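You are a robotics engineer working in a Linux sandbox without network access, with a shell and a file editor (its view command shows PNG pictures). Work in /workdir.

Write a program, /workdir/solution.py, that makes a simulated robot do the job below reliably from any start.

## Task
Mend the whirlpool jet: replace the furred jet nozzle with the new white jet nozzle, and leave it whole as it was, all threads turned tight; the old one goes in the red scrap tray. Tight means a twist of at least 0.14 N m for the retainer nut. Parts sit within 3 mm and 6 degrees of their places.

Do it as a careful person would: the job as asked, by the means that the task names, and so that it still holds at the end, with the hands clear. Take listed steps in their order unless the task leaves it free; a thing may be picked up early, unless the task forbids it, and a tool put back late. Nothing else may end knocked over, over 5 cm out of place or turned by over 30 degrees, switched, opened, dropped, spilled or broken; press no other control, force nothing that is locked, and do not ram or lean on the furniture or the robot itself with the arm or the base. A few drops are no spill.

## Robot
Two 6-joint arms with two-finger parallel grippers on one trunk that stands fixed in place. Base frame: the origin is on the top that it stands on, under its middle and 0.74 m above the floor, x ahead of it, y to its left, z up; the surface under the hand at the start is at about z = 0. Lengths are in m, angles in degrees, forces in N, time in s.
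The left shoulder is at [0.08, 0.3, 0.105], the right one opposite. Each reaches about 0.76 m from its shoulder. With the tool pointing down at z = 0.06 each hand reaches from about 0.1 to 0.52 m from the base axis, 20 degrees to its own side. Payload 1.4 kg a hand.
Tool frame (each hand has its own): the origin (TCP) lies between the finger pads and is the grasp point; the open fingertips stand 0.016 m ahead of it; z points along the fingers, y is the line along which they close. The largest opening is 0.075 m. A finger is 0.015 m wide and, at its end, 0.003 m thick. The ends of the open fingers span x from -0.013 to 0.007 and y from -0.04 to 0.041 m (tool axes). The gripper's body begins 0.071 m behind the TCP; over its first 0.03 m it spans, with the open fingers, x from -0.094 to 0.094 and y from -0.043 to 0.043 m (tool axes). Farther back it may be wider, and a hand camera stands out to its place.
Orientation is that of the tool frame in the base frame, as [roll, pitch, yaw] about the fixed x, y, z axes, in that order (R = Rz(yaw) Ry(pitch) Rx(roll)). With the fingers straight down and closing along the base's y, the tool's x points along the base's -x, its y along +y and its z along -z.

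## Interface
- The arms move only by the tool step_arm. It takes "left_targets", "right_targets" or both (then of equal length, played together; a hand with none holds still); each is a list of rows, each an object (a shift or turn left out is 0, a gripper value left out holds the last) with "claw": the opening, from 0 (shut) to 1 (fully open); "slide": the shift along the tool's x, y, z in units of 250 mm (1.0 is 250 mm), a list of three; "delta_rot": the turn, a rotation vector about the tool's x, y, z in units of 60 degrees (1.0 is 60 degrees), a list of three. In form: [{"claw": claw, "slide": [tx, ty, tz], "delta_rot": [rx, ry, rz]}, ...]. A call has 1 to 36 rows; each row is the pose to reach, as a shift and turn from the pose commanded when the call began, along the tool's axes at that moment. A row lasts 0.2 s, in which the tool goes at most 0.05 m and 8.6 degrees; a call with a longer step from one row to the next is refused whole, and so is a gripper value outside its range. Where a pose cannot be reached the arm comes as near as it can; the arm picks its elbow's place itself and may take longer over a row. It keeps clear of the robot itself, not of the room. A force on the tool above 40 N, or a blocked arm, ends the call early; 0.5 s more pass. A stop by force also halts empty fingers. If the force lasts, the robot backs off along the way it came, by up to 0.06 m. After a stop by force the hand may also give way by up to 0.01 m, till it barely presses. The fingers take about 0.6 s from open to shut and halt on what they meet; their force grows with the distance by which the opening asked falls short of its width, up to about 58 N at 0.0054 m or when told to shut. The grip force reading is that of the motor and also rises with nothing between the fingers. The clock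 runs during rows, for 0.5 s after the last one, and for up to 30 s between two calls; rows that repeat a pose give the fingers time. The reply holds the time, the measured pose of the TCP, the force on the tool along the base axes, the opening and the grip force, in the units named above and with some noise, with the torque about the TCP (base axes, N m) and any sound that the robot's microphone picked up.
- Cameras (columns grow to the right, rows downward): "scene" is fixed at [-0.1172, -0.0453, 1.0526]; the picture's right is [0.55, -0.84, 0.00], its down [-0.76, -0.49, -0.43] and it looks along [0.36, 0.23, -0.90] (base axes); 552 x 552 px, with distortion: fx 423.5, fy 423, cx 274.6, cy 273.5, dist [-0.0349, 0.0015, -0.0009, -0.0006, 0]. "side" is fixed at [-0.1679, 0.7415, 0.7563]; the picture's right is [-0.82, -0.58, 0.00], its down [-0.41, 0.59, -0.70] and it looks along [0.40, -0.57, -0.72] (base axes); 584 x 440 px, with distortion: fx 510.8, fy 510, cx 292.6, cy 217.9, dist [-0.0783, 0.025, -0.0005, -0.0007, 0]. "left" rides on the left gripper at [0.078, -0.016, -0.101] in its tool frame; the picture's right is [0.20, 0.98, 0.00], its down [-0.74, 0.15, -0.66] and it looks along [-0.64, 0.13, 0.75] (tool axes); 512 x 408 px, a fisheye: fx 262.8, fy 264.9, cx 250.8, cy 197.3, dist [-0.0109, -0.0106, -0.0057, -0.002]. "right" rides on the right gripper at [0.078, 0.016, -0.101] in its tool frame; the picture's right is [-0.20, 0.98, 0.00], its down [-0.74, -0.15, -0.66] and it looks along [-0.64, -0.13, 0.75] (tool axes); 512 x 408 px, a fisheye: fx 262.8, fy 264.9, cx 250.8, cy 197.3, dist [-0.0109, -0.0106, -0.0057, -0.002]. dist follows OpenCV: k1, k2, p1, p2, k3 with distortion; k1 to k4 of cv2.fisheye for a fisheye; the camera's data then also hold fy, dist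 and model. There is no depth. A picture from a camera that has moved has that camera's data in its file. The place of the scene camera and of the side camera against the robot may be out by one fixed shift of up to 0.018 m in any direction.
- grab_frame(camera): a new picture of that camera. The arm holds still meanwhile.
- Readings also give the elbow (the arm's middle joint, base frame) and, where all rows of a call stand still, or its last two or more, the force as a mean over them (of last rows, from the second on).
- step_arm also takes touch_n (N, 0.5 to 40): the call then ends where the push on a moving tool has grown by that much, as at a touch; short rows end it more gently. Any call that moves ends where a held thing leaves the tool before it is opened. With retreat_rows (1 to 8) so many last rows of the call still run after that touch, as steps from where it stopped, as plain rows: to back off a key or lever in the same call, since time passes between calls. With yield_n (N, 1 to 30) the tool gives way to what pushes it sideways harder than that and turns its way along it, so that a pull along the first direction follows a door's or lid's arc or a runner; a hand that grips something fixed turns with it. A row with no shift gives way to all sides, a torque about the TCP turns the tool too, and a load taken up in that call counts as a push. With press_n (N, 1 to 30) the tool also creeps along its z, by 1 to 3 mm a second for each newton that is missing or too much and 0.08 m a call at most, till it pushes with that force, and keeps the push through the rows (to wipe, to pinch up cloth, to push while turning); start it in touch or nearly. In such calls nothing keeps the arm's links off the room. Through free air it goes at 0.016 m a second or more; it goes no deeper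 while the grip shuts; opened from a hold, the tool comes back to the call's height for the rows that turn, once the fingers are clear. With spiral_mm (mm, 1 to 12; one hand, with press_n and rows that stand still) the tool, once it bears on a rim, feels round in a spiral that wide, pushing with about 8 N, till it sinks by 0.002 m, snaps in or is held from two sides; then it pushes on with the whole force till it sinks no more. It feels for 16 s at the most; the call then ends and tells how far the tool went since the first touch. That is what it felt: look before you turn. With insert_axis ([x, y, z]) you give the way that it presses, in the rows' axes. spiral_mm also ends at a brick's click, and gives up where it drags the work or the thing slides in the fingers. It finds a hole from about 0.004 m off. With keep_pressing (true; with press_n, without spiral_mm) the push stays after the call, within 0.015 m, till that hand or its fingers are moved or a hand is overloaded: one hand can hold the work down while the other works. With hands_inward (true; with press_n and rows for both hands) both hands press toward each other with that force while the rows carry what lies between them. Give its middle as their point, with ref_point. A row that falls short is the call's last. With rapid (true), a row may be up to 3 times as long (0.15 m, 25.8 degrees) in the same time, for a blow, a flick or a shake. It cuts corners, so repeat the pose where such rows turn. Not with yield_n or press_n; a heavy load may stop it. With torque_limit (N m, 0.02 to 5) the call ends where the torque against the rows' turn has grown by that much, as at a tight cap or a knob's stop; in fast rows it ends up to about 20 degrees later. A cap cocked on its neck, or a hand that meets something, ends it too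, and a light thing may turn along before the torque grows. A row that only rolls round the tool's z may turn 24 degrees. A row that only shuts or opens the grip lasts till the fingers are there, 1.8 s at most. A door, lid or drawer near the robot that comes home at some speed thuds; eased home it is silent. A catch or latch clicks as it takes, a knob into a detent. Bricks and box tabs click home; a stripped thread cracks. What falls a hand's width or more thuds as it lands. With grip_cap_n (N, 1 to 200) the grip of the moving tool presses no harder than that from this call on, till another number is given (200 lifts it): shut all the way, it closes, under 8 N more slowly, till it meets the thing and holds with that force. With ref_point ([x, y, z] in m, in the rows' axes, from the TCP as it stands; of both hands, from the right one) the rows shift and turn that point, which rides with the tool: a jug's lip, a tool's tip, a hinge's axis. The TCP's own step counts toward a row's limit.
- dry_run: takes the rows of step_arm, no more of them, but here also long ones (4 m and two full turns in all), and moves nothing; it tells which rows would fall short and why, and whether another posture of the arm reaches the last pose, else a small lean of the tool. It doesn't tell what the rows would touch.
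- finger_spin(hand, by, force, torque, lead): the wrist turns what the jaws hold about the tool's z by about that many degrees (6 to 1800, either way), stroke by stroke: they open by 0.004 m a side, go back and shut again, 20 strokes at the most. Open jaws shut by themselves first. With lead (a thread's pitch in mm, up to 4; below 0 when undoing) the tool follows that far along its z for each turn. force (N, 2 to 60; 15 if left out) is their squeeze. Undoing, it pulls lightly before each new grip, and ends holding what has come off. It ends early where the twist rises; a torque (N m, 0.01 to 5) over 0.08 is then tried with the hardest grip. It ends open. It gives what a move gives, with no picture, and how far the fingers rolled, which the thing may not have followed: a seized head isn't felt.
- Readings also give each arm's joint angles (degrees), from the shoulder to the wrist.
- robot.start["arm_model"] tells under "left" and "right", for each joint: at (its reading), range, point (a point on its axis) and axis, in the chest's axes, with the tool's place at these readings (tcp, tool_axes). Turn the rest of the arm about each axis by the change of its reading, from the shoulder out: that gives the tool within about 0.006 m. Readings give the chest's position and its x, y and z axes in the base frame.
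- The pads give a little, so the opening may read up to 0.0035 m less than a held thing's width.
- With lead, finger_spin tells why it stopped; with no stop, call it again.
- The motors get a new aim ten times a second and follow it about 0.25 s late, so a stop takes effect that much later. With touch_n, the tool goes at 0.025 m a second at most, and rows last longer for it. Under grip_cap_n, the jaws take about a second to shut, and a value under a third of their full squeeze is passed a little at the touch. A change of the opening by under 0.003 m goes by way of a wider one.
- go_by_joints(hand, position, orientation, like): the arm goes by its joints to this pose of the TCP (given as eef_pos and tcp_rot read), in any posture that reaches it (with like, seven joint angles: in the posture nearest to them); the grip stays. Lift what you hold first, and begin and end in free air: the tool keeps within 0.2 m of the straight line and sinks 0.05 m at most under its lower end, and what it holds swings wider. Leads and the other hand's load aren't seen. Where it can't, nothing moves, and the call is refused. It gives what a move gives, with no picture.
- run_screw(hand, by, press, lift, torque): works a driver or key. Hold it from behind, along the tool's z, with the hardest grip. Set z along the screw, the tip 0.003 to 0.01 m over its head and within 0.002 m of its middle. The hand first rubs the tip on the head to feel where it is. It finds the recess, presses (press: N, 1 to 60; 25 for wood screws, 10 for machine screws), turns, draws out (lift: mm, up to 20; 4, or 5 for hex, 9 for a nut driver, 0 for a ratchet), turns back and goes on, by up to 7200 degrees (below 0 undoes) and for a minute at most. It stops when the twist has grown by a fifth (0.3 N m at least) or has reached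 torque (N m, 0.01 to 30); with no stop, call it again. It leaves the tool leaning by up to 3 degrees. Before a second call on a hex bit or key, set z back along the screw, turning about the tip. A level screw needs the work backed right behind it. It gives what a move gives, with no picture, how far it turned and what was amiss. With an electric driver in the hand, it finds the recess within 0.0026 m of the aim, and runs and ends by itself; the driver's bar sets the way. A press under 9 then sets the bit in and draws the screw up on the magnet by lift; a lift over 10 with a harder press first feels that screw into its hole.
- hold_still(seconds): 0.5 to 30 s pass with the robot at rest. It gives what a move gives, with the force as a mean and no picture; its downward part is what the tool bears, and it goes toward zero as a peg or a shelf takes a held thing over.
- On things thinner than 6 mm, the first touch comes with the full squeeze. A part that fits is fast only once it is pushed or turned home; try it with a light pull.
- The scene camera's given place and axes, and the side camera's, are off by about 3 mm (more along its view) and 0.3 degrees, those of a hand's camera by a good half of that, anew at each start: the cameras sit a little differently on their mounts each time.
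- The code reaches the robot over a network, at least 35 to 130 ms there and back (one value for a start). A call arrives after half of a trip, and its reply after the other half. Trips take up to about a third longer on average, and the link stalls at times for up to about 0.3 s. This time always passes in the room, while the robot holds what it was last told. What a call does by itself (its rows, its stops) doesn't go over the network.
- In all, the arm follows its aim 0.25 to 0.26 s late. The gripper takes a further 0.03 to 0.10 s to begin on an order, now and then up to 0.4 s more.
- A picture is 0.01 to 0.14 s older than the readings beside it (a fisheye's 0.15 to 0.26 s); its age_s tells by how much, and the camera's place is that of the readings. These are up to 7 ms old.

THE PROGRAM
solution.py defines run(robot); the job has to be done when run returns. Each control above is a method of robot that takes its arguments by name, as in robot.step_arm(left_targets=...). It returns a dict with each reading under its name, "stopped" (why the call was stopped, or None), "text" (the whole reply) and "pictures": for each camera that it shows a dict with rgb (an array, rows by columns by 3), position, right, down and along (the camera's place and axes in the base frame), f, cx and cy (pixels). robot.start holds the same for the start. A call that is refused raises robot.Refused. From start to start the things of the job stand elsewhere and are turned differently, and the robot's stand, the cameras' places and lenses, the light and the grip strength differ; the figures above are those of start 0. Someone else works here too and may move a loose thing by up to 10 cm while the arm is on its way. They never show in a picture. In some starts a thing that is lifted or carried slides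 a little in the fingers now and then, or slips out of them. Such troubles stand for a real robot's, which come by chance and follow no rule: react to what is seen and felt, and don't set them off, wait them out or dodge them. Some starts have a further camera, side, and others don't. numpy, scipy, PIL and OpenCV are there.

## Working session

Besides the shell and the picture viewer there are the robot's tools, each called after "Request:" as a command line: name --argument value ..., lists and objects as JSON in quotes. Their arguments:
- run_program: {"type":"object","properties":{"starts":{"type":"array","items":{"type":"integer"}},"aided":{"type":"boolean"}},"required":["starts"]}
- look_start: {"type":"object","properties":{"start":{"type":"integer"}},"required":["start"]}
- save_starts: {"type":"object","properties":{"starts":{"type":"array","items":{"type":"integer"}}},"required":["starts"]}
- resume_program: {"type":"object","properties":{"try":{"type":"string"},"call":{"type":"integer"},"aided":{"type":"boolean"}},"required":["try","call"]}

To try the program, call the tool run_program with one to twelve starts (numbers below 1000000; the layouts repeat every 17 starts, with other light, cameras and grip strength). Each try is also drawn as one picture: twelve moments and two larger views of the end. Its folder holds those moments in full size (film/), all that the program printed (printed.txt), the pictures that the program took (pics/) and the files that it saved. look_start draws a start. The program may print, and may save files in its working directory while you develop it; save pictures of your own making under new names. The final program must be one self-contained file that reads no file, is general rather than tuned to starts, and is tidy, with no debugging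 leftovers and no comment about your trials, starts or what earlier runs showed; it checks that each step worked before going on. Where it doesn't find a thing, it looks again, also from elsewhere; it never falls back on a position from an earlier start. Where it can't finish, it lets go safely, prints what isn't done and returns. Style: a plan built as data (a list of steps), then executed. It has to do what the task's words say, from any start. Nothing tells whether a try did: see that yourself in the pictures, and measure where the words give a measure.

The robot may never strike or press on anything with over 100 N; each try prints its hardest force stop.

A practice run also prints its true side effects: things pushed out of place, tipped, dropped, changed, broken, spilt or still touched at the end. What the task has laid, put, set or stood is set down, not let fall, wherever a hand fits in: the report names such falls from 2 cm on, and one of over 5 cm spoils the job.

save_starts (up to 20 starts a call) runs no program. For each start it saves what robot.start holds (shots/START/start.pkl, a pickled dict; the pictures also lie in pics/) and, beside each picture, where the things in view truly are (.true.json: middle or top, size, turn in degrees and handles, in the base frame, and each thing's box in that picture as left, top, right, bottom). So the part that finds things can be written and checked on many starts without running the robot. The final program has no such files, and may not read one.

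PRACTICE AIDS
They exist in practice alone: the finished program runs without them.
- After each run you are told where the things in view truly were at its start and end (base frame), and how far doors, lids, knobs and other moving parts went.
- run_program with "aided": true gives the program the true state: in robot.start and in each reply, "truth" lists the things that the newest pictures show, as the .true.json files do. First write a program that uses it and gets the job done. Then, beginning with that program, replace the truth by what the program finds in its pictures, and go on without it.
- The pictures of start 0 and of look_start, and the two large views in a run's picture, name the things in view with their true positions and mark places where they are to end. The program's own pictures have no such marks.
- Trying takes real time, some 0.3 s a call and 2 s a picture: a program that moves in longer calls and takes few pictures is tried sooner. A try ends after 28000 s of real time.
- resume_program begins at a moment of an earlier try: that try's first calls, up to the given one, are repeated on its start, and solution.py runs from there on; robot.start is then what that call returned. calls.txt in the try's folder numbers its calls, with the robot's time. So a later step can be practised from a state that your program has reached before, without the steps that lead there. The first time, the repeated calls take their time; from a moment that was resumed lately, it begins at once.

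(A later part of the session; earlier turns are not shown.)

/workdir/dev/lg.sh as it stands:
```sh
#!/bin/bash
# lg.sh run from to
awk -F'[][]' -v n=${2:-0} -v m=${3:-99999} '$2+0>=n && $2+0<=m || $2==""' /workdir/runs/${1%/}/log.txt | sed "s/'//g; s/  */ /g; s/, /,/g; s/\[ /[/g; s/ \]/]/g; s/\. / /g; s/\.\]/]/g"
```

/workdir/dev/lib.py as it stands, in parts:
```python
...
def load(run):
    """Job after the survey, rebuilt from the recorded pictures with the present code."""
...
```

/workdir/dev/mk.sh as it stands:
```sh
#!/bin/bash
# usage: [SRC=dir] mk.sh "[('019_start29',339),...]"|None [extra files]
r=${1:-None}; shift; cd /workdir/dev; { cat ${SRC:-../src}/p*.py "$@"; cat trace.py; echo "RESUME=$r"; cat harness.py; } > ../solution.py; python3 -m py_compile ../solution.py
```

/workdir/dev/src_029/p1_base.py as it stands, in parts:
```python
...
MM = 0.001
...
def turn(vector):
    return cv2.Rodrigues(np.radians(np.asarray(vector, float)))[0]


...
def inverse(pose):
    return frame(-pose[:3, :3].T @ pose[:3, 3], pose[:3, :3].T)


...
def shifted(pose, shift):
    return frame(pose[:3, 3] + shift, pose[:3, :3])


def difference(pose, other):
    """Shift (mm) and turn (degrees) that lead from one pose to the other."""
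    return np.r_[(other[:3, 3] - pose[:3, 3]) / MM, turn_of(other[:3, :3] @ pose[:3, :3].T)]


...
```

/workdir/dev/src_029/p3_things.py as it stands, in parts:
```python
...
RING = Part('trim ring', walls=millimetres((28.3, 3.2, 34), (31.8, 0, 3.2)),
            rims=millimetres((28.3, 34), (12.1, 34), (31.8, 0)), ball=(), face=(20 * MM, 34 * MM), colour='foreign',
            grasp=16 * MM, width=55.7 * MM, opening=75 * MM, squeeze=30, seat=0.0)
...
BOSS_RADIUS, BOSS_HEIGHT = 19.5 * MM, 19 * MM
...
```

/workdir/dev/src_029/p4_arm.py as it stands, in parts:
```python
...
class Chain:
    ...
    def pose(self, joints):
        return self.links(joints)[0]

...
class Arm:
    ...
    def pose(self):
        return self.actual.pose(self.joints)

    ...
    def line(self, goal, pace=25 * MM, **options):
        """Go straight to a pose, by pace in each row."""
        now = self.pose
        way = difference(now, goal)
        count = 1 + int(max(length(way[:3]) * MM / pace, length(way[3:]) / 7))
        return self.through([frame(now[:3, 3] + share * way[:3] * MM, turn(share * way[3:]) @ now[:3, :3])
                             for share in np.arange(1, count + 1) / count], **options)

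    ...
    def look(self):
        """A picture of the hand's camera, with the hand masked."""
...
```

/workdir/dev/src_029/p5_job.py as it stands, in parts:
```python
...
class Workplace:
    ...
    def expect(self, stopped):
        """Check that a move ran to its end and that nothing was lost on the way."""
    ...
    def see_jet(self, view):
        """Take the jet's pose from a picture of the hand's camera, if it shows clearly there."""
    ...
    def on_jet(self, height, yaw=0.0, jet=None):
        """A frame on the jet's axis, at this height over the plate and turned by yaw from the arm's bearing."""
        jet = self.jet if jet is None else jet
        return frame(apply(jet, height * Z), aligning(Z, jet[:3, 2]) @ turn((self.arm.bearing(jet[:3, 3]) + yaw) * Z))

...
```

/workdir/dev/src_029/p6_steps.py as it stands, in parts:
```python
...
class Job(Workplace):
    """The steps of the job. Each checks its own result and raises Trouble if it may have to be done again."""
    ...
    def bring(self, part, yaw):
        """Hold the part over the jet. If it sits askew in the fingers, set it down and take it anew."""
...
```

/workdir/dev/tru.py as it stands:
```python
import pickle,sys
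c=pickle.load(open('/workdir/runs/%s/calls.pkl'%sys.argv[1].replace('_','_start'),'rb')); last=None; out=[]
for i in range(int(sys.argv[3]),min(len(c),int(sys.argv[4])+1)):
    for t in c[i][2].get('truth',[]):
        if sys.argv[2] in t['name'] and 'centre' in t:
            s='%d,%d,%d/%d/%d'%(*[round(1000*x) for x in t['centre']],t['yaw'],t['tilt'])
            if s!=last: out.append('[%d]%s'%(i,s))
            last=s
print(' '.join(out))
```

```bash
cd /workdir && python3 dev/tru.py 031_57 "white jet" 333 1106 | fold -w 220; echo; dev/lg.sh 031_start57 596 660 | cut -c1-170 | sed -E 's/ R\[[0-9]+ [0-9]+ 17.*//' | grep -v -E "fit_part|in_hand";  python3 dev/tru.py 031_57 "retainer" 596 660 | fold -w 220
```

```text
[333]281,337,83/172/0 [355]281,336,83/172/1 [357]280,336,83/172/1 [359]280,336,83/173/1 [361]281,336,83/173/1 [363]281,336,83/174/2 [365]281,336,83/172/0 [376]281,336,83/173/2 [378]280,336,84/173/7 [382]279,336,84/173/8 
[384]280,336,83/173/0 [397]280,338,83/172/0 [471]280,337,83/172/0 [501]280,337,83/172/1 [503]279,337,83/172/1 [505]279,336,83/172/2 [507]279,336,83/172/1 [509]280,336,83/172/1 [511]279,336,83/173/2 [513]279,337,83/173/0 
[514]280,337,83/173/0 [515]280,336,83/173/1 [519]280,336,83/173/0 [576]280,336,83/172/2 [578]281,336,83/171/0 [591]281,335,84/172/8 [593]282,334,85/174/19 [594]282,334,85/174/20 [595]282,335,84/176/24 [597]281,335,84/175
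/22 [603]281,334,84/175/23 [605]281,334,84/175/24 [606]281,334,84/176/25 [608]282,333,84/178/32 [610]282,332,83/-180/38 [612]282,333,83/-180/37 [614]283,333,83/180/37 [616]283,332,83/179/37 [618]283,333,83/177/37 [620]28
2,333,84/177/33 [623]282,334,84/177/30 [626]282,334,84/177/29 [638]282,334,84/177/28 [640]283,333,83/-179/34 [641]283,333,83/-179/35 [642]282,333,83/-179/37 [644]282,332,83/-178/41 [646]283,332,83/-178/40 [648]282,332,83
/-179/41 [650]283,332,83/-177/44 [652]283,332,83/-177/43 [654]282,332,82/-177/46 [656]283,332,82/-175/47 [658]282,334,84/180/32 [661]282,334,84/180/27 [667]282,334,84/179/28 [673]282,334,84/180/28 [682]282,334,84/180/29 
[685]282,334,84/180/27 [687]282,334,84/-178/30 [689]283,333,83/-176/38 [691]282,332,83/-176/40 [693]282,333,84/-178/32 [696]282,334,84/-179/30 [699]282,334,84/-179/28 [705]282,334,84/-179/27 [708]282,334,84/-179/29 [711]
281,333,84/-179/31 [713]282,332,83/-178/36 [715]282,332,82/-176/43 [717]282,332,83/-177/43 [719]283,332,82/-178/44 [720]283,332,82/-178/45 [721]283,331,82/-179/45 [723]283,331,82/179/46 [725]281,333,84/169/35 [728]281,33
4,84/165/28 [731]281,333,84/165/29 [734]282,333,84/167/31 [736]282,332,83/171/39 [738]282,331,82/173/45 [742]282,331,82/173/46 [746]282,331,82/172/46 [750]282,331,82/171/46 [752]281,331,82/170/47 [756]281,333,85/165/32 [
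759]281,334,84/165/26 [777]281,334,84/165/25 [780]281,333,84/166/28 [782]281,334,84/166/28 [783]282,334,84/166/27 [785]282,333,83/169/32 [787]282,333,83/171/36 [789]282,332,83/172/38 [797]282,332,83/173/38 [801]282,333,8
3/173/37 [803]282,334,84/171/29 [809]281,334,84/171/28 [821]281,334,84/170/27 [830]281,334,84/169/24 [832]281,334,84/172/28 [833]281,334,83/172/28 [834]282,333,83/175/35 [836]282,333,83/176/36 [838]283,333,83/176/37 [840
]283,333,83/175/38 [842]282,333,84/173/31 [845]282,333,84/173/30 [851]282,333,83/174/34 [853]282,333,83/176/37 [855]282,332,83/176/39 [857]282,332,83/177/43 [859]282,332,83/176/42 [861]282,332,83/176/43 [863]282,332,82/1
77/45 [865]283,332,83/176/43 [867]282,332,82/177/47 [869]283,332,82/178/45 [871]281,333,84/170/30 [877]281,333,84/170/29 [880]281,334,84/169/26 [883]281,334,84/168/25 [889]281,334,84/168/26 [898]282,334,84/171/30 [900]28
2,332,83/175/38 [902]282,332,82/177/43 [904]282,332,82/178/44 [906]282,331,82/179/45 [908]282,331,82/178/45 [910]282,331,82/179/46 [916]282,331,82/179/47 [918]283,331,82/179/47 [920]281,332,83/170/38 [923]282,331,82/173/
45 [926]282,332,84/170/36 [927]281,333,84/169/35 [928]281,333,85/169/34 [929]281,334,84/164/27 [932]281,334,84/164/25 [937]281,334,84/164/26 [947]280,333,84/164/30 [949]281,331,83/168/43 [951]281,331,82/168/44 [953]281,3
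31,82/168/45 [955]281,331,82/169/46 [957]282,331,82/169/47 [959]282,331,82/168/48 [961]281,333,84/164/34 [964]281,333,84/165/31 [967]281,334,84/164/27 [985]281,334,84/164/28 [988]281,333,84/165/33 [990]281,332,83/168/41 
[992]281,332,83/169/42 [994]281,331,82/170/44 [996]282,331,82/171/44 [998]281,331,82/170/45 [1000]282,331,82/171/46 [1002]281,331,82/169/45 [1004]281,331,82/169/47 [1006]281,331,82/168/46 [1008]281,333,85/163/31 [1011]28
1,333,84/164/29 [1017]281,333,84/164/30 [1019]281,332,83/167/40 [1021]281,331,82/169/44 [1023]282,331,82/169/45 [1027]282,331,82/168/45 [1029]282,331,82/169/46 [1031]282,331,82/168/47 [1035]281,331,82/168/48 [1037]282,33
1,82/168/47 [1039]281,333,85/164/33 [1042]281,333,84/166/31 [1048]281,333,84/166/32 [1049]281,333,84/166/33 [1050]281,332,83/168/38 [1052]282,332,83/170/40 [1054]282,332,83/169/42 [1056]282,332,83/171/43 [1058]282,331,82
/171/44 [1060]280,333,86/164/30 [1063]281,333,84/166/28 [1068]281,334,84/166/29 [1069]281,333,84/166/31 [1071]281,332,83/167/37 [1073]281,331,82/170/45 [1075]281,331,82/169/45 [1077]281,331,82/170/46 [1079]281,331,82/169
/46 [1081]281,331,82/169/47 [1083]281,331,82/168/47 [1085]281,331,82/168/46 [1087]281,331,82/168/47 [1091]280,333,85/163/34 [1094]280,333,85/163/33 [1097]281,333,85/164/34 [1100]282,333,84/165/31 [1102]282,333,83/167/36 
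[1104]281,332,83/169/42 [1106]281,331,82/170/46

[597] mv t720 n10 <[279.8 337.3 113.7] z[2 -0.9] y-73> lag [-0.2 -1.2 -0.9 1 0.8 -0.7] F [-0.9 -2.2 -3.9] Tz 0.03 w 47.9 
[598] look W[281 335 84]/175/22 N[280 337 105]/-47/1
[598] jet <[280.1 337.6 56.4] z[-1.1 -0.4] y0> held <[0.7 0.8 39.6] z[-0.4 0.3] y107>
[600] mv t722 n6 <[279.3 337.4 106.7] z[1.5 -0.7] y-73> lag [0.2 -0.1 0.6 0.4 0.7 -0.9] F [-0 0.9 2.6] Tz 0.00 w 47.9 
[601] look W[281 335 84]/175/22 N[280 339 99]/-47/1
[601] jet <[280.3 336.2 55.8] z[-1 -0.5] y-0> held <[-0 1.9 33.3] z[-0 0.1] y107>
[603] mv t724 n6 <[279.8 336 103.7] z[1.5 -0.8] y-73> lag [0.3 -0.6 0.7 0.3 -0 -0.9] F [0.9 2.5 2.7] Tz 0.01 w 47.9 
[604] look W[281 334 84]/175/23 N[280 338 96]/-47/1
[604] jet <[280.4 335.7 56.1] z[-1.1 -0.3] y-0> held <[0.2 1 30] z[-0.1 -0] y106>
[606] mv t726 n5 <[279.2 336.6 103.8] z[2 -1.1] y-74> lag [-0.3 -1.1 0.8 0.8 0.3 -1.2] F [4.7 0.2 2.9] Tz 0.10 w 47.9 
[608] mv t728 n7 <[280.6 334.3 101.3] z[2.4 -2.3] y-73> lag [-0.4 -0.1 1.1 0.2 1.3 -0.8] F [0.7 -2.4 4.5] Tz 0.05 w 47.9 
[610] mv t731 n8 <[281.9 331.3 99.1] z[2.9 -2.8] y-74> lag [0 -0.5 1.4 -0 3 -0.6] F [2.2 1.6 6.5] Tz -0.05 w 47.9 
[610] lower () -> 0.00946
[612] mv t735 n16 <[282.4 331.7 99.6] z[2.9 -2.6] y-73> lag [0.3 0.6 -0.9 0.5 2 -0.9] F [-4.3 -2.2 -0.4] Tz 0.01 w 47.9 
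[614] mv t738 n16 <[282.9 331.3 99.6] z[2.4 -2.6] y-73> lag [0.2 0.4 -0.7 0.2 1.9 -0.9] F [-4.6 -2.5 -0.2] Tz 0.08 w 47.9 
[616] mv t742 n16 <[283.1 331.2 99.3] z[2.4 -2.2] y-74> lag [0.1 0.5 -0.8 -0.1 1.5 -0.8] F [-5.1 -2.6 -0.6] Tz 0.06 w 47.9 
[618] mv t746 n16 <[283.4 330.7 99.3] z[2.1 -2.2] y-73> lag [0 0.4 -0.6 -0.4 1.3 -1] F [-5.2 -2.6 -0.3] Tz 0.09 w 47.9 
[618] XP retainer nut A off [-0.4 0.1] above 6.5 loops 0
[620] mv t749 n9 <[279.4 335.8 111.8] z[1.5 -1] y-73> lag [-0.2 -1.3 -1.1 1.1 0.8 -1.4] F [0.4 -1.4 -3.6] Tz 0.04 w 47.9 
[621] look W[282 333 84]/177/33 N[280 336 103]/-48/0
[621] jet <[280.5 337.4 56.6] z[-1.1 -0.5] y0> held <[-0 -0.7 37.6] z[0 0.4] y106>
[623] mv t751 n6 <[279.7 337.3 107.2] z[1.7 -1] y-73> lag [-0.3 -0.5 0.4 0.6 -0 -0.9] F [3 -0 2.6] Tz 0.01 w 47.9 
[624] look W[282 334 84]/177/30 N[280 337 99]/-47/0
[624] jet <[280.2 337.3 56.1] z[-0.9 -0.5] y0> held <[0.3 0.8 33.5] z[-0.4 0.3] y107>
[626] mv t754 n6 <[280.5 336.9 103.9] z[1.4 -0.9] y-73> lag [0.2 -0.2 0.8 0.3 0.8 -0.9] F [-0.1 1.3 2.9] Tz -0.04 w 47.9 
[627] look W[282 334 84]/177/29 N[281 338 96]/-47/0
[627] jet <[280.3 336.2 55.7] z[-1 -0.5] y-0> held <[0.8 1.5 30.2] z[0 0.2] y107>
[629] mv t756 n8 <[280 336.1 111.3] z[1.4 -1] y-73> lag [0.3 -1.5 -1.1 1.1 0.1 -0.9] F [-0.3 0.3 -4.2] Tz 0.03 w 47.9 
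[630] look W[282 334 84]/177/29 N[280 338 102]/-47/0
[630] jet <[280.6 335.6 56.8] z[-1.2 -0.3] y-0> held <[0.3 1.2 36.9] z[0.2 0.2] y107>
[632] mv t759 n6 <[279.7 336.2 108.8] z[1.7 -0.8] y-73> lag [0.2 -1.3 0.8 0.2 -0.2 -1] F [3.8 2.1 2.2] Tz 0.02 w 47.9 
[633] look W[282 334 84]/177/29 N[280 338 100]/-47/1
[633] jet <[280.4 335.9 56.5] z[-1 -0.5] y-0> held <[0.1 1.2 34.7] z[-0.2 0.2] y107>
[635] mv t761 n6 <[279.9 336.1 103.5] z[1.4 -1] y-73> lag [0.2 -0.2 0.7 0.3 -0.1 -0.9] F [0.5 0.9 3] Tz -0.03 w 47.9 
[636] look W[282 334 84]/177/29 N[280 338 95]/-47/0
[636] jet <[280.5 335.8 56.2] z[-1.3 -0.1] y-0> held <[0.7 0.9 30] z[0.3 -0] y107>
[638] mv t763 n5 <[280.1 338 103.9] z[1.8 -1.3] y-74> lag [-0.1 -0.6 0.8 -0 0.3 -1.1] F [2.7 -1.3 3.2] Tz 0.09 w 47.9 
[640] mv t765 n7 <[281.9 335.1 101.7] z[2.3 -2.4] y-74> lag [-0.3 -0 1.1 -0.2 1.2 -0.7] F [0.1 -1.1 4.8] Tz -0.10 w 47.9 
[640] lower () -> 0.0121
[642] mv t769 n16 <[281.4 333.8 101.2] z[2.6 -2.3] y-73> lag [0 -0 -0.7 0.4 1.4 -1] F [-4.4 -2.9 -2] Tz 0.08 w 47.9 
[644] mv t773 n16 <[281.7 332 100.6] z[2.2 -2.3] y-74> lag [-0.1 -1.3 1 0.4 1.2 -0.9] F [4.3 2.3 3.3] Tz 0.01 w 47.9 
[646] mv t777 n16 <[282.4 332.2 100.9] z[2.6 -2.3] y-73> lag [0.1 -0.1 -0.7 0.2 1.4 -0.3] F [-5.1 -1.9 -2.4] Tz -0.04 w 47.9 
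[648] mv t781 n16 <[281.5 332.9 100.7] z[2.7 -2.2] y-73> lag [-0.2 -1 0.8 0.7 1.4 -0.5] F [2.4 -0 1.9] Tz 0.02 w 47.9 
[650] mv t785 n16 <[281.8 332.1 100.7] z[2.3 -2.4] y-74> lag [0 -1.5 1.2 0.3 1.3 -0.7] F [4.4 1.9 3.1] Tz 0.00 w 47.9 
[652] mv t789 n16 <[282.5 333.5 100.6] z[3 -2.4] y-73> lag [0.1 0.1 -1 0.5 1.7 -0.7] F [-4.3 -3.3 -2.6] Tz 0.05 w 47.9 
[654] mv t793 n16 <[281.4 332.1 100.1] z[2.5 -1.9] y-73> lag [-0.6 -1 0.7 1 1 -1.8] F [5.6 0.2 3] Tz 0.04 w 47.9 
[656] mv t797 n16 <[283 332.7 100.5] z[2.5 -2.4] y-73> lag [0.1 -0.4 -0.6 0.6 1.4 -0.3] F [-3.8 -1.7 -2.3] Tz -0.05 w 47.9 
[656] XP retainer nut B off [-0.4 0.1] above 9.1 loops 0
[658] mv t799 n9 <[279.2 336.6 112.1] z[1.6 -1.2] y-73> lag [-0 -1.6 -1 0.9 0.8 -0.5] F [0.1 -0.5 -4.2] Tz -0.02 w 47.9 
[659] look W[282 334 84]/180/32 N[280 337 103]/-48/0
[659] jet <[280.4 337.5 56.2] z[-0.9 -0.6] y0> held <[0 -0.1 38.1] z[-0.2 0.6] y106>
Traceback (most recent call last):
 File "solution.py",line 1831,in run
 try: _run(r)
 ~~~~^^^
 File "solution.py",line 1714,in run
 if not attempt(job,*entry):
 ~~~~~~~^^^^^^^^^^^^^
 File "solution.py",line 1703,in attempt
 step(job,*parts)
 ~~~~^^^^^^^^^^^^^
 File "solution.py",line 1793,in g
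 JOB=job; print(=====,t); r=f(job,*p)
 ~^^^^^^^^
 File "solution.py",line 1621,in screw_on
 self.insert(part,STROKE,BOSS_HEIGHT + 8 * MM,part.seat + 6 * MM,5 * MM)
 ~~~~~~~~~~~^^^^^^^^^^^^^^^^^^^^^^^^^^^^^^^^^^^^^^^^^^^^^^^^^^^^^^^^^^^^^^^^
 File "solution.py",line 1750,in _insert
 raise RuntimeError(done)
RuntimeError: done
[596]284,332,91/-48/2 [597]280,337,105/-47/1 [600]280,339,99/-47/1 [603]280,338,96/-47/1 [606]280,337,95/-48/1 [608]281,334,93/-48/2 [610]283,331,92/-48/2 [612]283,331,92/-47/2 [616]284,331,92/-48/1 [620]280,336,103/-48/
0 [623]280,337,99/-47/0 [626]281,338,96/-47/0 [629]280,338,102/-47/0 [631]280,338,103/-47/0 [632]280,338,100/-47/1 [635]280,338,95/-47/0 [638]281,338,96/-48/0 [640]283,335,94/-48/1 [642]282,333,93/-48/2 [644]282,332,92/-
48/1 [646]283,333,93/-48/2 [648]282,332,92/-48/2 [650]283,332,92/-48/2 [652]283,333,93/-47/2 [654]282,332,92/-48/1 [656]284,333,92/-48/2 [658]280,337,103/-48/0
```

```bash
cd /workdir && dev/lg.sh 031_start57 552 596 | cut -c1-170 | sed -E 's/ R\[[0-9]+ [0-9]+ 17.*//' | grep -v -E "fit_part|in_hand" | head -32;  python3 dev/tru.py 031_57 "retainer" 552 596 | fold -w 220; python3 - <<'EOF'
import pickle
c=pickle.load(open('/workdir/runs/031_start57/calls.pkl','rb'))
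print(c[562][2]['text'])
EOF
ls runs | head -80 | tr '\n' ' '; grep -l "spiral" dev/*.py
```

```text
[553] mv t657 n6 <[280.1 335.6 103.8] z[1.4 -0.5] y-73> lag [0.1 -1.5 0.8 0.2 -0.2 -1] F [4.2 2.5 2.6] Tz 0.01 w 47.9 
[554] look W[280 336 83]/173/0 N[281 337 95]/-47/1
[554] jet <[280.6 335.9 56.4] z[-0.9 -0.5] y-0> held <[0.6 0.7 29.8] z[-0.1 -0.1] y106>
[556] mv t660 n6 <[280.2 335.1 102.9] z[1.3 -0.7] y-73> lag [0.7 0.1 -0.2 0.6 -0.1 -0.8] F [-2.2 0.4 0.4] Tz 0.05 w 47.9 
[558] mv t662 n7 <[280.8 333.4 96.6] z[1.2 -0.6] y-74> lag [0.4 -0.1 0.6 0.5 -0.1 -0.8] F [0.1 1.5 2.8] Tz 0.00 w 47.9 
[560] mv t664 n6 <[281.4 333.8 94.6] z[1.4 -0.6] y-74> lag [0.3 -0.7 1.2 -0.1 0.1 -0.6] F [3 1.9 5.8] Tz -0.01 w 47.9 
[562] mv t666 n7 <[281.2 333.6 94.4] z[2 -0.4] y-74> lag [0.2 0.1 1.7 -0.7 0 -0.7] F [2.3 2.2 9.8] Tz -0.02 w 47.9 
[562] lower () -> 0.00448
[564] mv t670 n16 <[281.7 334.5 94.6] z[1.7 -1] y-73> lag [-0 0.4 -0.5 0.3 0.5 -0.7] F [-3.9 -2.5 1] Tz 0.00 w 47.9 
[566] mv t674 n16 <[281.7 333.6 94.7] z[1.9 -1] y-73> lag [0.2 -1 1.3 0.5 0.4 -0.6] F [3.9 3 5.5] Tz -0.08 w 47.9 
[568] mv t678 n16 <[282.2 333.6 94.4] z[2 -1.2] y-74> lag [0.3 0.1 -0.3 -0.1 0.6 0.2] F [-4.9 -1.4 1.3] Tz -0.10 w 47.9 
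[570] mv t681 n16 <[281.3 334.2 95.1] z[2.3 -0.8] y-74> lag [-0.1 -0.6 1.1 0.4 0.4 -1.1] F [2.8 0 4.2] Tz 0.01 w 47.9 
[572] mv t685 n16 <[281.6 333.3 95.1] z[2.4 -1] y-74> lag [0.3 -0.7 1.1 0.4 0.6 0.2] F [3.3 2.1 5.6] Tz -0.05 w 47.9 
[574] mv t689 n16 <[281.9 334.2 94.6] z[2 -1.5] y-74> lag [0.2 0.3 -0.5 0.4 0.9 -0.2] F [-4.3 -2 0.4] Tz -0.04 w 47.9 
[576] mv t693 n16 <[281.7 333.4 95] z[2.1 -0.9] y-73> lag [-0.4 -0.8 1.2 0.6 0.4 -1.6] F [4.9 0.3 5] Tz 0.08 w 47.9 
[578] mv t697 n16 <[283 333.6 94.8] z[2.3 -1.6] y-73> lag [0.6 0.1 -0.3 0.4 1.1 0] F [-3.8 0.5 0.4] Tz -0.08 w 47.9 
[578] XP retainer nut B off [0 -0.9] above 1.5 loops 0
[580] mv t700 n11 <[279.7 336.1 112.4] z[1.4 -0.9] y-73> lag [0.4 -1.3 -1.1 1 0.9 -0.7] F [0.5 -0.1 -3.9] Tz 0.01 w 47.9 
[581] look W[281 336 83]/171/0 N[280 336 104]/-47/0
[581] jet <[280.4 337.2 56.8] z[-1.2 -0.4] y0> held <[0.2 -0.1 38.2] z[0.3 0.2] y106>
[583] mv t702 n6 <[280 336.5 107.7] z[1.7 -0.8] y-73> lag [-0.1 -1.4 0.7 0.4 -0.1 -0.9] F [4.5 1.3 2.4] Tz 0.05 w 47.9 
[584] look W[281 336 83]/171/0 N[280 337 99]/-47/0
[584] jet <[280.3 337.4 56.3] z[-0.9 -0.5] y0> held <[0.5 -0 33.9] z[-0.3 0.2] y106>
[586] mv t705 n6 <[279.8 336.3 103] z[1.3 -1] y-73> lag [-0.3 -0.1 0.7 0.4 -0.2 -1] F [0.7 -0.4 2.9] Tz 0.00 w 47.9 
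[587] look W[281 336 83]/171/0 N[280 337 95]/-47/0
[587] jet <[280.1 337.2 56.4] z[-1.2 -0.2] y0> held <[0.4 -0 29.2] z[0.3 0.1] y106>
[589] mv t707 n5 <[278.3 339.7 103.6] z[1.5 -1] y-73> lag [-0.2 -1.5 1 0 -0.1 -1.1] F [4.8 0.5 2.5] Tz 0.06 w 47.9 
[591] mv t709 n7 <[279.9 336.6 102] z[2.3 -1.8] y-73> lag [0 -0.4 1.1 -0.2 1.2 -0.7] F [3.2 1.2 6.5] Tz -0.03 w 47.9 
[591] lower () -> 0.0121
[593] mv t713 n16 <[282.7 332.9 100.4] z[2.8 -2.5] y-73> lag [-0 0.1 -0.5 0.4 1.8 -1.2] F [-3.6 -3 -0.4] Tz 0.02 w 47.9 
[595] mv t717 n16 <[283.2 332.1 99] z[2.6 -2.3] y-73> lag [0.1 -1.3 1 0.8 1.6 -0.5] F [4.2 1.6 3.7] Tz -0.01 w 47.9 
[595] XP retainer nut C off [0 -0.9] above 9.1 loops 2
[552]280,337,99/-47/1 [553]281,337,95/-47/1 [558]281,335,88/-48/1 [560]282,335,86/-48/1 [562]282,335,87/-48/1 [564]282,335,87/-48/0 [566]282,335,87/-48/1 [568]282,335,87/-48/0 [570]282,334,87/-48/1 [576]283,333,87/-48/1 
[578]283,335,87/-47/1 [580]280,336,104/-47/0 [583]280,337,99/-47/0 [586]280,337,95/-47/0 [589]279,340,95/-48/0 [591]281,336,94/-48/1 [593]284,332,93/-47/2 [595]284,332,91/-48/2
t: 665.7
left_eef_pos: [0.284, 0.3398, 0.0956]
left_tcp_rot: [-176.2, -2.1, -71.2]
left_force: [1.3, 0.4, 9.4]
left_mean force: [2.33, 2.16, 9.84]
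left_torque: [0.04, 0.34, -0.02]
left_grip_width: 0.0479
left_finger_force: 31.2
left_joint angles: [-23.0, -13.4, 0.0, 123.5, 66.2, 87.6, 86.0]
left_elbow: [0.0222, 0.2846, 0.3627]
right_eef_pos: [0.3977, -0.2944, 0.1252]
right_tcp_rot: [179.4, -0.6, 179.9]
right_force: [-0.1, -0.3, -0.3]
right_mean force: [0.0, -0.02, -0.07]
right_torque: [0.01, 0.01, 0.01]
right_grip_width: 0.0747
right_finger_force: 0.0
right_joint angles: [0.6, 25.3, 0.0, 73.6, 81.7, 89.4, 0.7]
right_elbow: [0.1956, -0.297, 0.3429]
left joints allow a turn about the tool's z of: [220.0, -30.0]
chest position: [-0.0002, -0.0001, 0.1051]
chest axes: [[1.0, 0.0, 0.0001], [0.0, 1.0, 0.0001], [-0.0001, -0.0001, 1.0]]
002_start3 003_start3 004_start3 005_start3 006_start3 007_start3 008_start3 009_start3 010_start3 011_start8 011_start9 012_start0 012_start3 013_start0 013_start1 013_start10 013_start11 013_start12 013_start2 013_start4 013_start5 013_start6 013_start7 013_start8 013_start9 014_start3 015_start1 016_start10 017_start10 018_start13 018_start14 018_start15 018_start16 018_start3 018_start5 018_start6 018_start7 019_start17 019_start19 019_start22 019_start25 019_start26 019_start28 019_start29 019_start30 019_start31 019_start33 019_start35 019_start38 020_start19 021_start29 022_start25 023_start31 024_start18 024_start21 024_start34 024_start36 024_start44 024_start45 024_start53 025_start37 025_start39 025_start40 025_start41 025_start42 025_start43 025_start70 025_start87 026_start36 026_start70 027_start37 027_start39 027_start40 027_start41 027_start42 027_start43 027_start46 027_start87 028_start39 028_start42 dev/e12.py
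```

```bash
cd /workdir && cat > dev/x_tap.py <<'EOF'

_ins=Job.insert
def _insert(self, part, yaw, entry, depth, slack):
    if len(REC.calls)<len(REC.past)-70 : return _ins(self, part, yaw, entry, depth, slack)
    self.bring(part, yaw)
    rim=entry if part==RING else BOSS_HEIGHT
    arm=self.arm
    def miss(): return difference(self.on_jet(rim,yaw),arm.pose@self.in_hand)
    for k in range(20):
        aside=0.4*MM*np.sqrt(k%7)*turn(137.5*k*Z)@X
        top=entry+(12 if k==0 else 8)*MM
        for h in np.linspace(top,rim+2.5*MM,2+int((top-rim-2.5*MM)/(5.5*MM))):
            self.expect(arm.line(shifted(self.on_jet(h,yaw),aside)@inverse(self.in_hand),3*MM))
            self.see_jet(self.look())
        m0=miss()
        self.expect(arm.line(shifted(self.on_jet(rim-2.5*MM,yaw),aside)@inverse(self.in_hand),2.5*MM,free=False))
        m1=miss()
        self.expect(arm.line(shifted(self.on_jet(rim-6*MM,yaw),aside)@inverse(self.in_hand),2.5*MM,free=False))
        m2=miss()
        print('XP',part.name,'aside',aside[:2]*1000,m0[:5],m1[:3],m2[:3],'IN' if m2[2]<-2.5 else '--')
        self.expect(arm.line(shifted(arm.pose,7*MM*Z),3*MM,free=False))
    raise RuntimeError('done')
Job.insert=_insert
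EOF
SRC=src_029 dev/mk.sh "[('029_start56',315),('029_start59',494),('029_start57',332)]" x_tap.py
```

```text
(no output)
```

Request:
resume_program --try "029_start57" --call 332 --aided true

```text
start 57: the program ran to its end; ended at 758 s after 364 calls; force stops 0; side effects: jet nut is still touched; picture: runs/032_start57/film.png
truly, at the start (base frame, m): white jet nozzle middle [0.287, 0.216, 0.018], turned 140.0 degrees; retainer nut middle [0.28, 0.337, 0.074], turned -90.0 degrees; chrome trim ring middle [0.28, 0.337, 0.073], turned -90.0 degrees; furred jet nozzle middle [0.28, 0.337, 0.083], turned -90.0 degrees; jet scrap top [0.212, 0.489, 0.004], turned -95.0 degrees; drain cover middle [0.41, -0.283, 0.004], turned -90.0 degrees; jet leaflet middle [0.524, 0.312, 0.133], turned -93.0 degrees; drain leaflet middle [0.594, -0.193, 0.133], turned -90.0 degrees; spacer block middle [0.195, -0.153, 0.007], turned 0.0 degrees; blue mosaic tile middle [0.358, 0.047, 0.006], turned -86.0 degrees; blue mosaic tile middle [0.438, 0.047, 0.006], turned -92.0 degrees; white mosaic tile middle [0.358, -0.038, 0.006], turned -87.0 degrees; green mosaic tile middle [0.438, -0.038, 0.006], turned -88.0 degrees; red scrap tray middle [0.212, 0.489, 0.013], turned -95.0 degrees; white mosaic tile middle [0.278, 0.047, 0.006], turned -93.0 degrees; green mosaic tile middle [0.278, -0.038, 0.006], turned -95.0 degrees
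truly, at the end (base frame, m): white jet nozzle middle [0.281, 0.337, 0.083], turned 172.0 degrees; retainer nut middle [0.281, 0.338, 0.092], turned -48.0 degrees; chrome trim ring middle [0.205, 0.185, 0.017], turned -140.0 degrees; furred jet nozzle middle [0.19, 0.49, 0.022], turned -154.0 degrees; jet scrap top [0.212, 0.49, 0.004], turned -95.0 degrees; drain cover middle [0.41, -0.283, 0.004], turned -90.0 degrees; red scrap tray middle [0.212, 0.49, 0.013], turned -95.0 degrees; drain leaflet middle [0.594, -0.193, 0.133], turned -90.0 degrees; jet leaflet middle [0.524, 0.312, 0.133], turned -93.0 degrees; spacer block middle [0.195, -0.153, 0.007], turned 0.0 degrees; white mosaic tile middle [0.358, -0.038, 0.006], turned -87.0 degrees; green mosaic tile middle [0.438, -0.038, 0.006], turned -88.0 degrees; white mosaic tile middle [0.278, 0.047, 0.006], turned -93.0 degrees; green mosaic tile middle [0.278, -0.038, 0.006], turned -95.0 degrees; hair basket middle [0.2, 0.047, 0.023], turned -90.0 degrees; blue mosaic tile middle [0.358, 0.047, 0.006], turned -86.0 degrees
Traceback (most recent call last):
  File "solution.py", line 1621, in screw_on
    self.insert(part, STROKE, BOSS_HEIGHT + 8 * MM, part.seat + 6 * MM, 5 * MM)
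    ~~~~~~~~~~~^^^^^^^^^^^^^^^^^^^^^^^^^^^^^^^^^^^^^^^^^^^^^^^^^^^^^^^^^^^^^^^^
  File "solution.py", line 1739, in _insert
    raise RuntimeError('done')
RuntimeError: done
```

Request:
resume_program --try "029_start59" --call 494 --aided true

```text
start 59: the program ran to its end; ended at 973 s after 301 calls; force stops 0; side effects: jet trim is still touched; picture: runs/033_start59/film.png
truly, at the start (base frame, m): white jet nozzle middle [0.252, 0.084, 0.018], turned -63.0 degrees; chrome trim ring middle [0.23, 0.287, 0.073], turned -90.0 degrees; furred jet nozzle middle [0.23, 0.287, 0.083], turned -90.0 degrees; jet scrap top [0.225, 0.439, 0.004], turned -74.0 degrees; jet leaflet middle [0.5, 0.282, 0.133], turned -80.0 degrees; drain cover middle [0.36, -0.333, 0.004], turned -90.0 degrees; drain leaflet middle [0.544, -0.243, 0.133], turned -90.0 degrees; green mosaic tile middle [0.388, -0.088, 0.006], turned -88.0 degrees; white mosaic tile middle [0.308, -0.088, 0.006], turned -87.0 degrees; red scrap tray middle [0.225, 0.439, 0.013], turned -74.0 degrees; green mosaic tile middle [0.228, -0.088, 0.006], turned -95.0 degrees; spacer block middle [0.145, -0.203, 0.007], turned 0.0 degrees; blue mosaic tile middle [0.388, -0.003, 0.006], turned -92.0 degrees; blue mosaic tile middle [0.308, -0.003, 0.006], turned -86.0 degrees; spacer block middle [0.145, -0.103, 0.007], turned 0.0 degrees; white mosaic tile middle [0.228, -0.003, 0.006], turned -93.0 degrees
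truly, at the end (base frame, m): white jet nozzle middle [0.23, 0.287, 0.083], turned -21.0 degrees; retainer nut middle [0.23, 0.287, 0.074], turned -44.0 degrees; chrome trim ring middle [0.23, 0.29, 0.109], turned -80.0 degrees; furred jet nozzle middle [0.205, 0.432, 0.022], turned -118.0 degrees; jet scrap top [0.225, 0.439, 0.004], turned -74.0 degrees; drain cover middle [0.36, -0.333, 0.004], turned -90.0 degrees; drain leaflet middle [0.544, -0.243, 0.133], turned -90.0 degrees; red scrap tray middle [0.225, 0.439, 0.013], turned -74.0 degrees; green mosaic tile middle [0.388, -0.088, 0.006], turned -88.0 degrees; white mosaic tile middle [0.308, -0.088, 0.006], turned -87.0 degrees; jet leaflet middle [0.5, 0.282, 0.133], turned -80.0 degrees; green mosaic tile middle [0.228, -0.088, 0.006], turned -95.0 degrees; spacer block middle [0.145, -0.203, 0.007], turned 0.0 degrees; white mosaic tile middle [0.228, -0.003, 0.006], turned -93.0 degrees; blue mosaic tile middle [0.388, -0.003, 0.006], turned -92.0 degrees; hair basket middle [0.15, -0.003, 0.023], turned -90.0 degrees
Traceback (most recent call last):
  File "solution.py", line 1642, in snap_on
    self.insert(part, 0, NUT.seat + NUT.height, 3 * MM, 5 * MM)
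    ~~~~~~~~~~~^^^^^^^^^^^^^^^^^^^^^^^^^^^^^^^^^^^^^^^^^^^^^^^^
  File "solution.py", line 1739, in _insert
    raise RuntimeError('done')
RuntimeError: done
```

```bash
cd /workdir; grep -h XP runs/03[23]_*/log.txt | sed 's/  */ /g; s/\[ /[/g; s/retainer //; s/trim //'
```

```text
[352] XP nut aside [0. 0.] [-0.1 0.9 0.3 -0.2 0.4] [-0.9 -0.6 -2.9] [-0.8 -0. -5. ] IN
[370] XP nut aside [-0.3 0.3] [0.1 0.6 2.8 -0.1 -0.3] [-0.6 -0.5 -3.6] [-1.1 0.5 -5.1] IN
[388] XP nut aside [0. -0.6] [0.3 1.2 1. -0.3 0.4] [-0.5 -0.1 -0.2] [-0.9 0.6 -5.2] IN
[406] XP nut aside [0.4 0.5] [0.3 1.3 2.8 0.1 0.2] [1. 0.9 1.8] [1.1 0.8 1.3] --
[424] XP nut aside [-0.8 -0.1] [0.1 1. 2.3 -0.1 0.1] [1.3 0.7 1.2] [1. 0.7 0.2] --
[442] XP nut aside [0.8 -0.5] [1.1 1.2 1. -0.3 0.4] [1.2 0.1 1.7] [1.2 -0.1 1.2] --
[460] XP nut aside [-0.3 0.9] [0.2 2.1 2.5 -0.2 -0.2] [-0.7 1.2 -1. ] [-0.9 0.9 -5.7] IN
[478] XP nut aside [0. 0.] [-0.4 1.6 2.4 -0.3 -0.1] [-0.2 0.1 -3.1] [-1.2 0.1 -4.9] IN
[496] XP nut aside [0.4 0.1] [-0.2 1.1 2. -0.1 -0.2] [1.1 0.6 0.9] [1. 0.8 0.8] --
[514] XP nut aside [-0.5 0.2] [-0.3 0.8 1.7 -0.2 -0.5] [-0.5 -0.4 -2.1] [-1.2 0.5 -5. ] IN
[532] XP nut aside [0.3 -0.6] [0.6 0.7 2.8 -0.3 -0.2] [1.6 0.7 1.8] [1.7 0.1 1.6] --
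[550] XP nut aside [0.2 0.8] [0.7 1.7 1.8 -0.2 -0.4] [0.7 0.3 1.2] [0.5 1.3 1.1] --
[568] XP nut aside [-0.8 -0.4] [0.3 1.4 3.3 -0. -0.3] [-0.9 -0.2 -3.4] [-0.9 0.4 -4.3] IN
[586] XP nut aside [1. -0.2] [1.6 0.5 2.7 -0.2 -0.2] [2.3 -0.1 1.7] [2.4 0.4 1.5] --
[604] XP nut aside [0. 0.] [0.8 1. 2.6 -0.2 -0.2] [1. 0.1 1.8] [0.9 0.5 1.4] --
[622] XP nut aside [-0.1 -0.4] [0. 0.4 2.4 -0.3 -0.1] [-0.7 0.3 -2.4] [-1.1 0.2 -5. ] IN
[640] XP nut aside [0.4 0.4] [0.8 1.2 3.1 -0.3 -0.2] [1.5 0.9 1.6] [1.5 1. 1.5] --
[658] XP nut aside [-0.7 0. ] [-0.4 2. 2.5 -0. 0.2] [0.5 1.4 2.5] [-0.4 -0. -4.6] IN
[676] XP nut aside [0.6 -0.6] [1.3 0.7 2.1 -0.4 -0.4] [1.4 -0. 1.7] [1.5 -0.5 1.5] --
[694] XP nut aside [-0. 0.9] [1.6 2.1 3.8 0.2 -0.4] [1. 0.7 1.8] [1. 1.1 1.6] --
[508] XP ring aside [0. 0.] [0.3 1.4 3.1 -0.1 0. ] [1.5 1.1 0.3] [1.6 0.9 0.2] --
[523] XP ring aside [-0.3 0.3] [-0.3 1.2 3. -0.1 -0. ] [0.6 0.7 0. ] [1. 0.6 -0.6] --
[538] XP ring aside [0. -0.6] [-0.9 0.2 0.8 -0.7 0.5] [-0.3 0.1 -2.2] [-0.2 -0.5 -5.2] IN
[553] XP ring aside [0.4 0.5] [0.5 0.9 2.3 0.3 -0.1] [1.3 0.2 0.9] [1.4 0.7 1. ] --
[568] XP ring aside [-0.8 -0.1] [-2.5 0.2 2.1 -0.1 -0. ] [-2.2 -0.4 0.2] [-2.2 -0.2 -0.1] --
[583] XP ring aside [0.8 -0.5] [-0. -0. 2.3 0.1 0.2] [1.1 -0.7 0.4] [1.8 -0.6 -0.4] --
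[598] XP ring aside [-0.3 0.9] [-0.3 1. 2.2 -0. 0. ] [0.5 0.9 0.2] [0.5 1.3 0.3] --
[613] XP ring aside [0. 0.] [0.3 -0.4 4.3 -0.1 -0.3] [0. -0.8 -2.2] [0.2 -0.1 -5.9] IN
[628] XP ring aside [0.4 0.1] [0.9 1.5 2. 0.7 -0.3] [1.4 0.7 0.8] [1.5 0.8 0.5] --
[643] XP ring aside [-0.5 0.2] [-0.7 0.6 2.1 0.4 0.1] [-0.6 0.3 -0.2] [-0.3 -0. -0.3] --
[658] XP ring aside [0.3 -0.6] [-0.1 0.5 2.5 0.6 -0.3] [-0.6 -1. -2.8] [0.9 -0.7 -5.6] IN
[673] XP ring aside [0.2 0.8] [0.3 2.1 2.5 0. -0. ] [0.7 0.9 0.7] [0.8 1.1 0.7] --
[688] XP ring aside [-0.8 -0.4] [-0.7 -1.8 2.8 -0.4 -0.3] [-0.2 -0.8 -2.5] [0.3 -0.9 -5.5] IN
[703] XP ring aside [1. -0.2] [0.2 0.2 2. -0.1 0.1] [0.9 -0.6 -3.9] [0.6 -0.3 -6. ] IN
[718] XP ring aside [0. 0.] [-0.5 0.4 1.1 0.1 0.1] [1.5 -0.2 -0.1] [1.5 0.1 0. ] --
[733] XP ring aside [-0.1 -0.4] [0. 0.4 2.8 -0. 0.1] [0.9 0.1 0.1] [0.9 -0. 0. ] --
[748] XP ring aside [0.4 0.4] [-0.7 0.9 1.1 -0.3 0.1] [0.2 -0.2 -0.5] [0.2 -0. -0.5] --
[763] XP ring aside [-0.7 0. ] [-1.1 -0.1 2.6 0.7 0.1] [-0.4 -0.6 -3.1] [-0.8 0.1 -7.3] IN
[778] XP ring aside [0.6 -0.6] [0.6 -0.2 3.6 0. -0.2] [1.4 -0.6 0.5] [1.5 -0.5 0.3] --
[793] XP ring aside [-0. 0.9] [-0.7 1.2 2.5 -0.7 -0.5] [-0.5 1.7 0.6] [-0.4 1.2 0.4] --
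```

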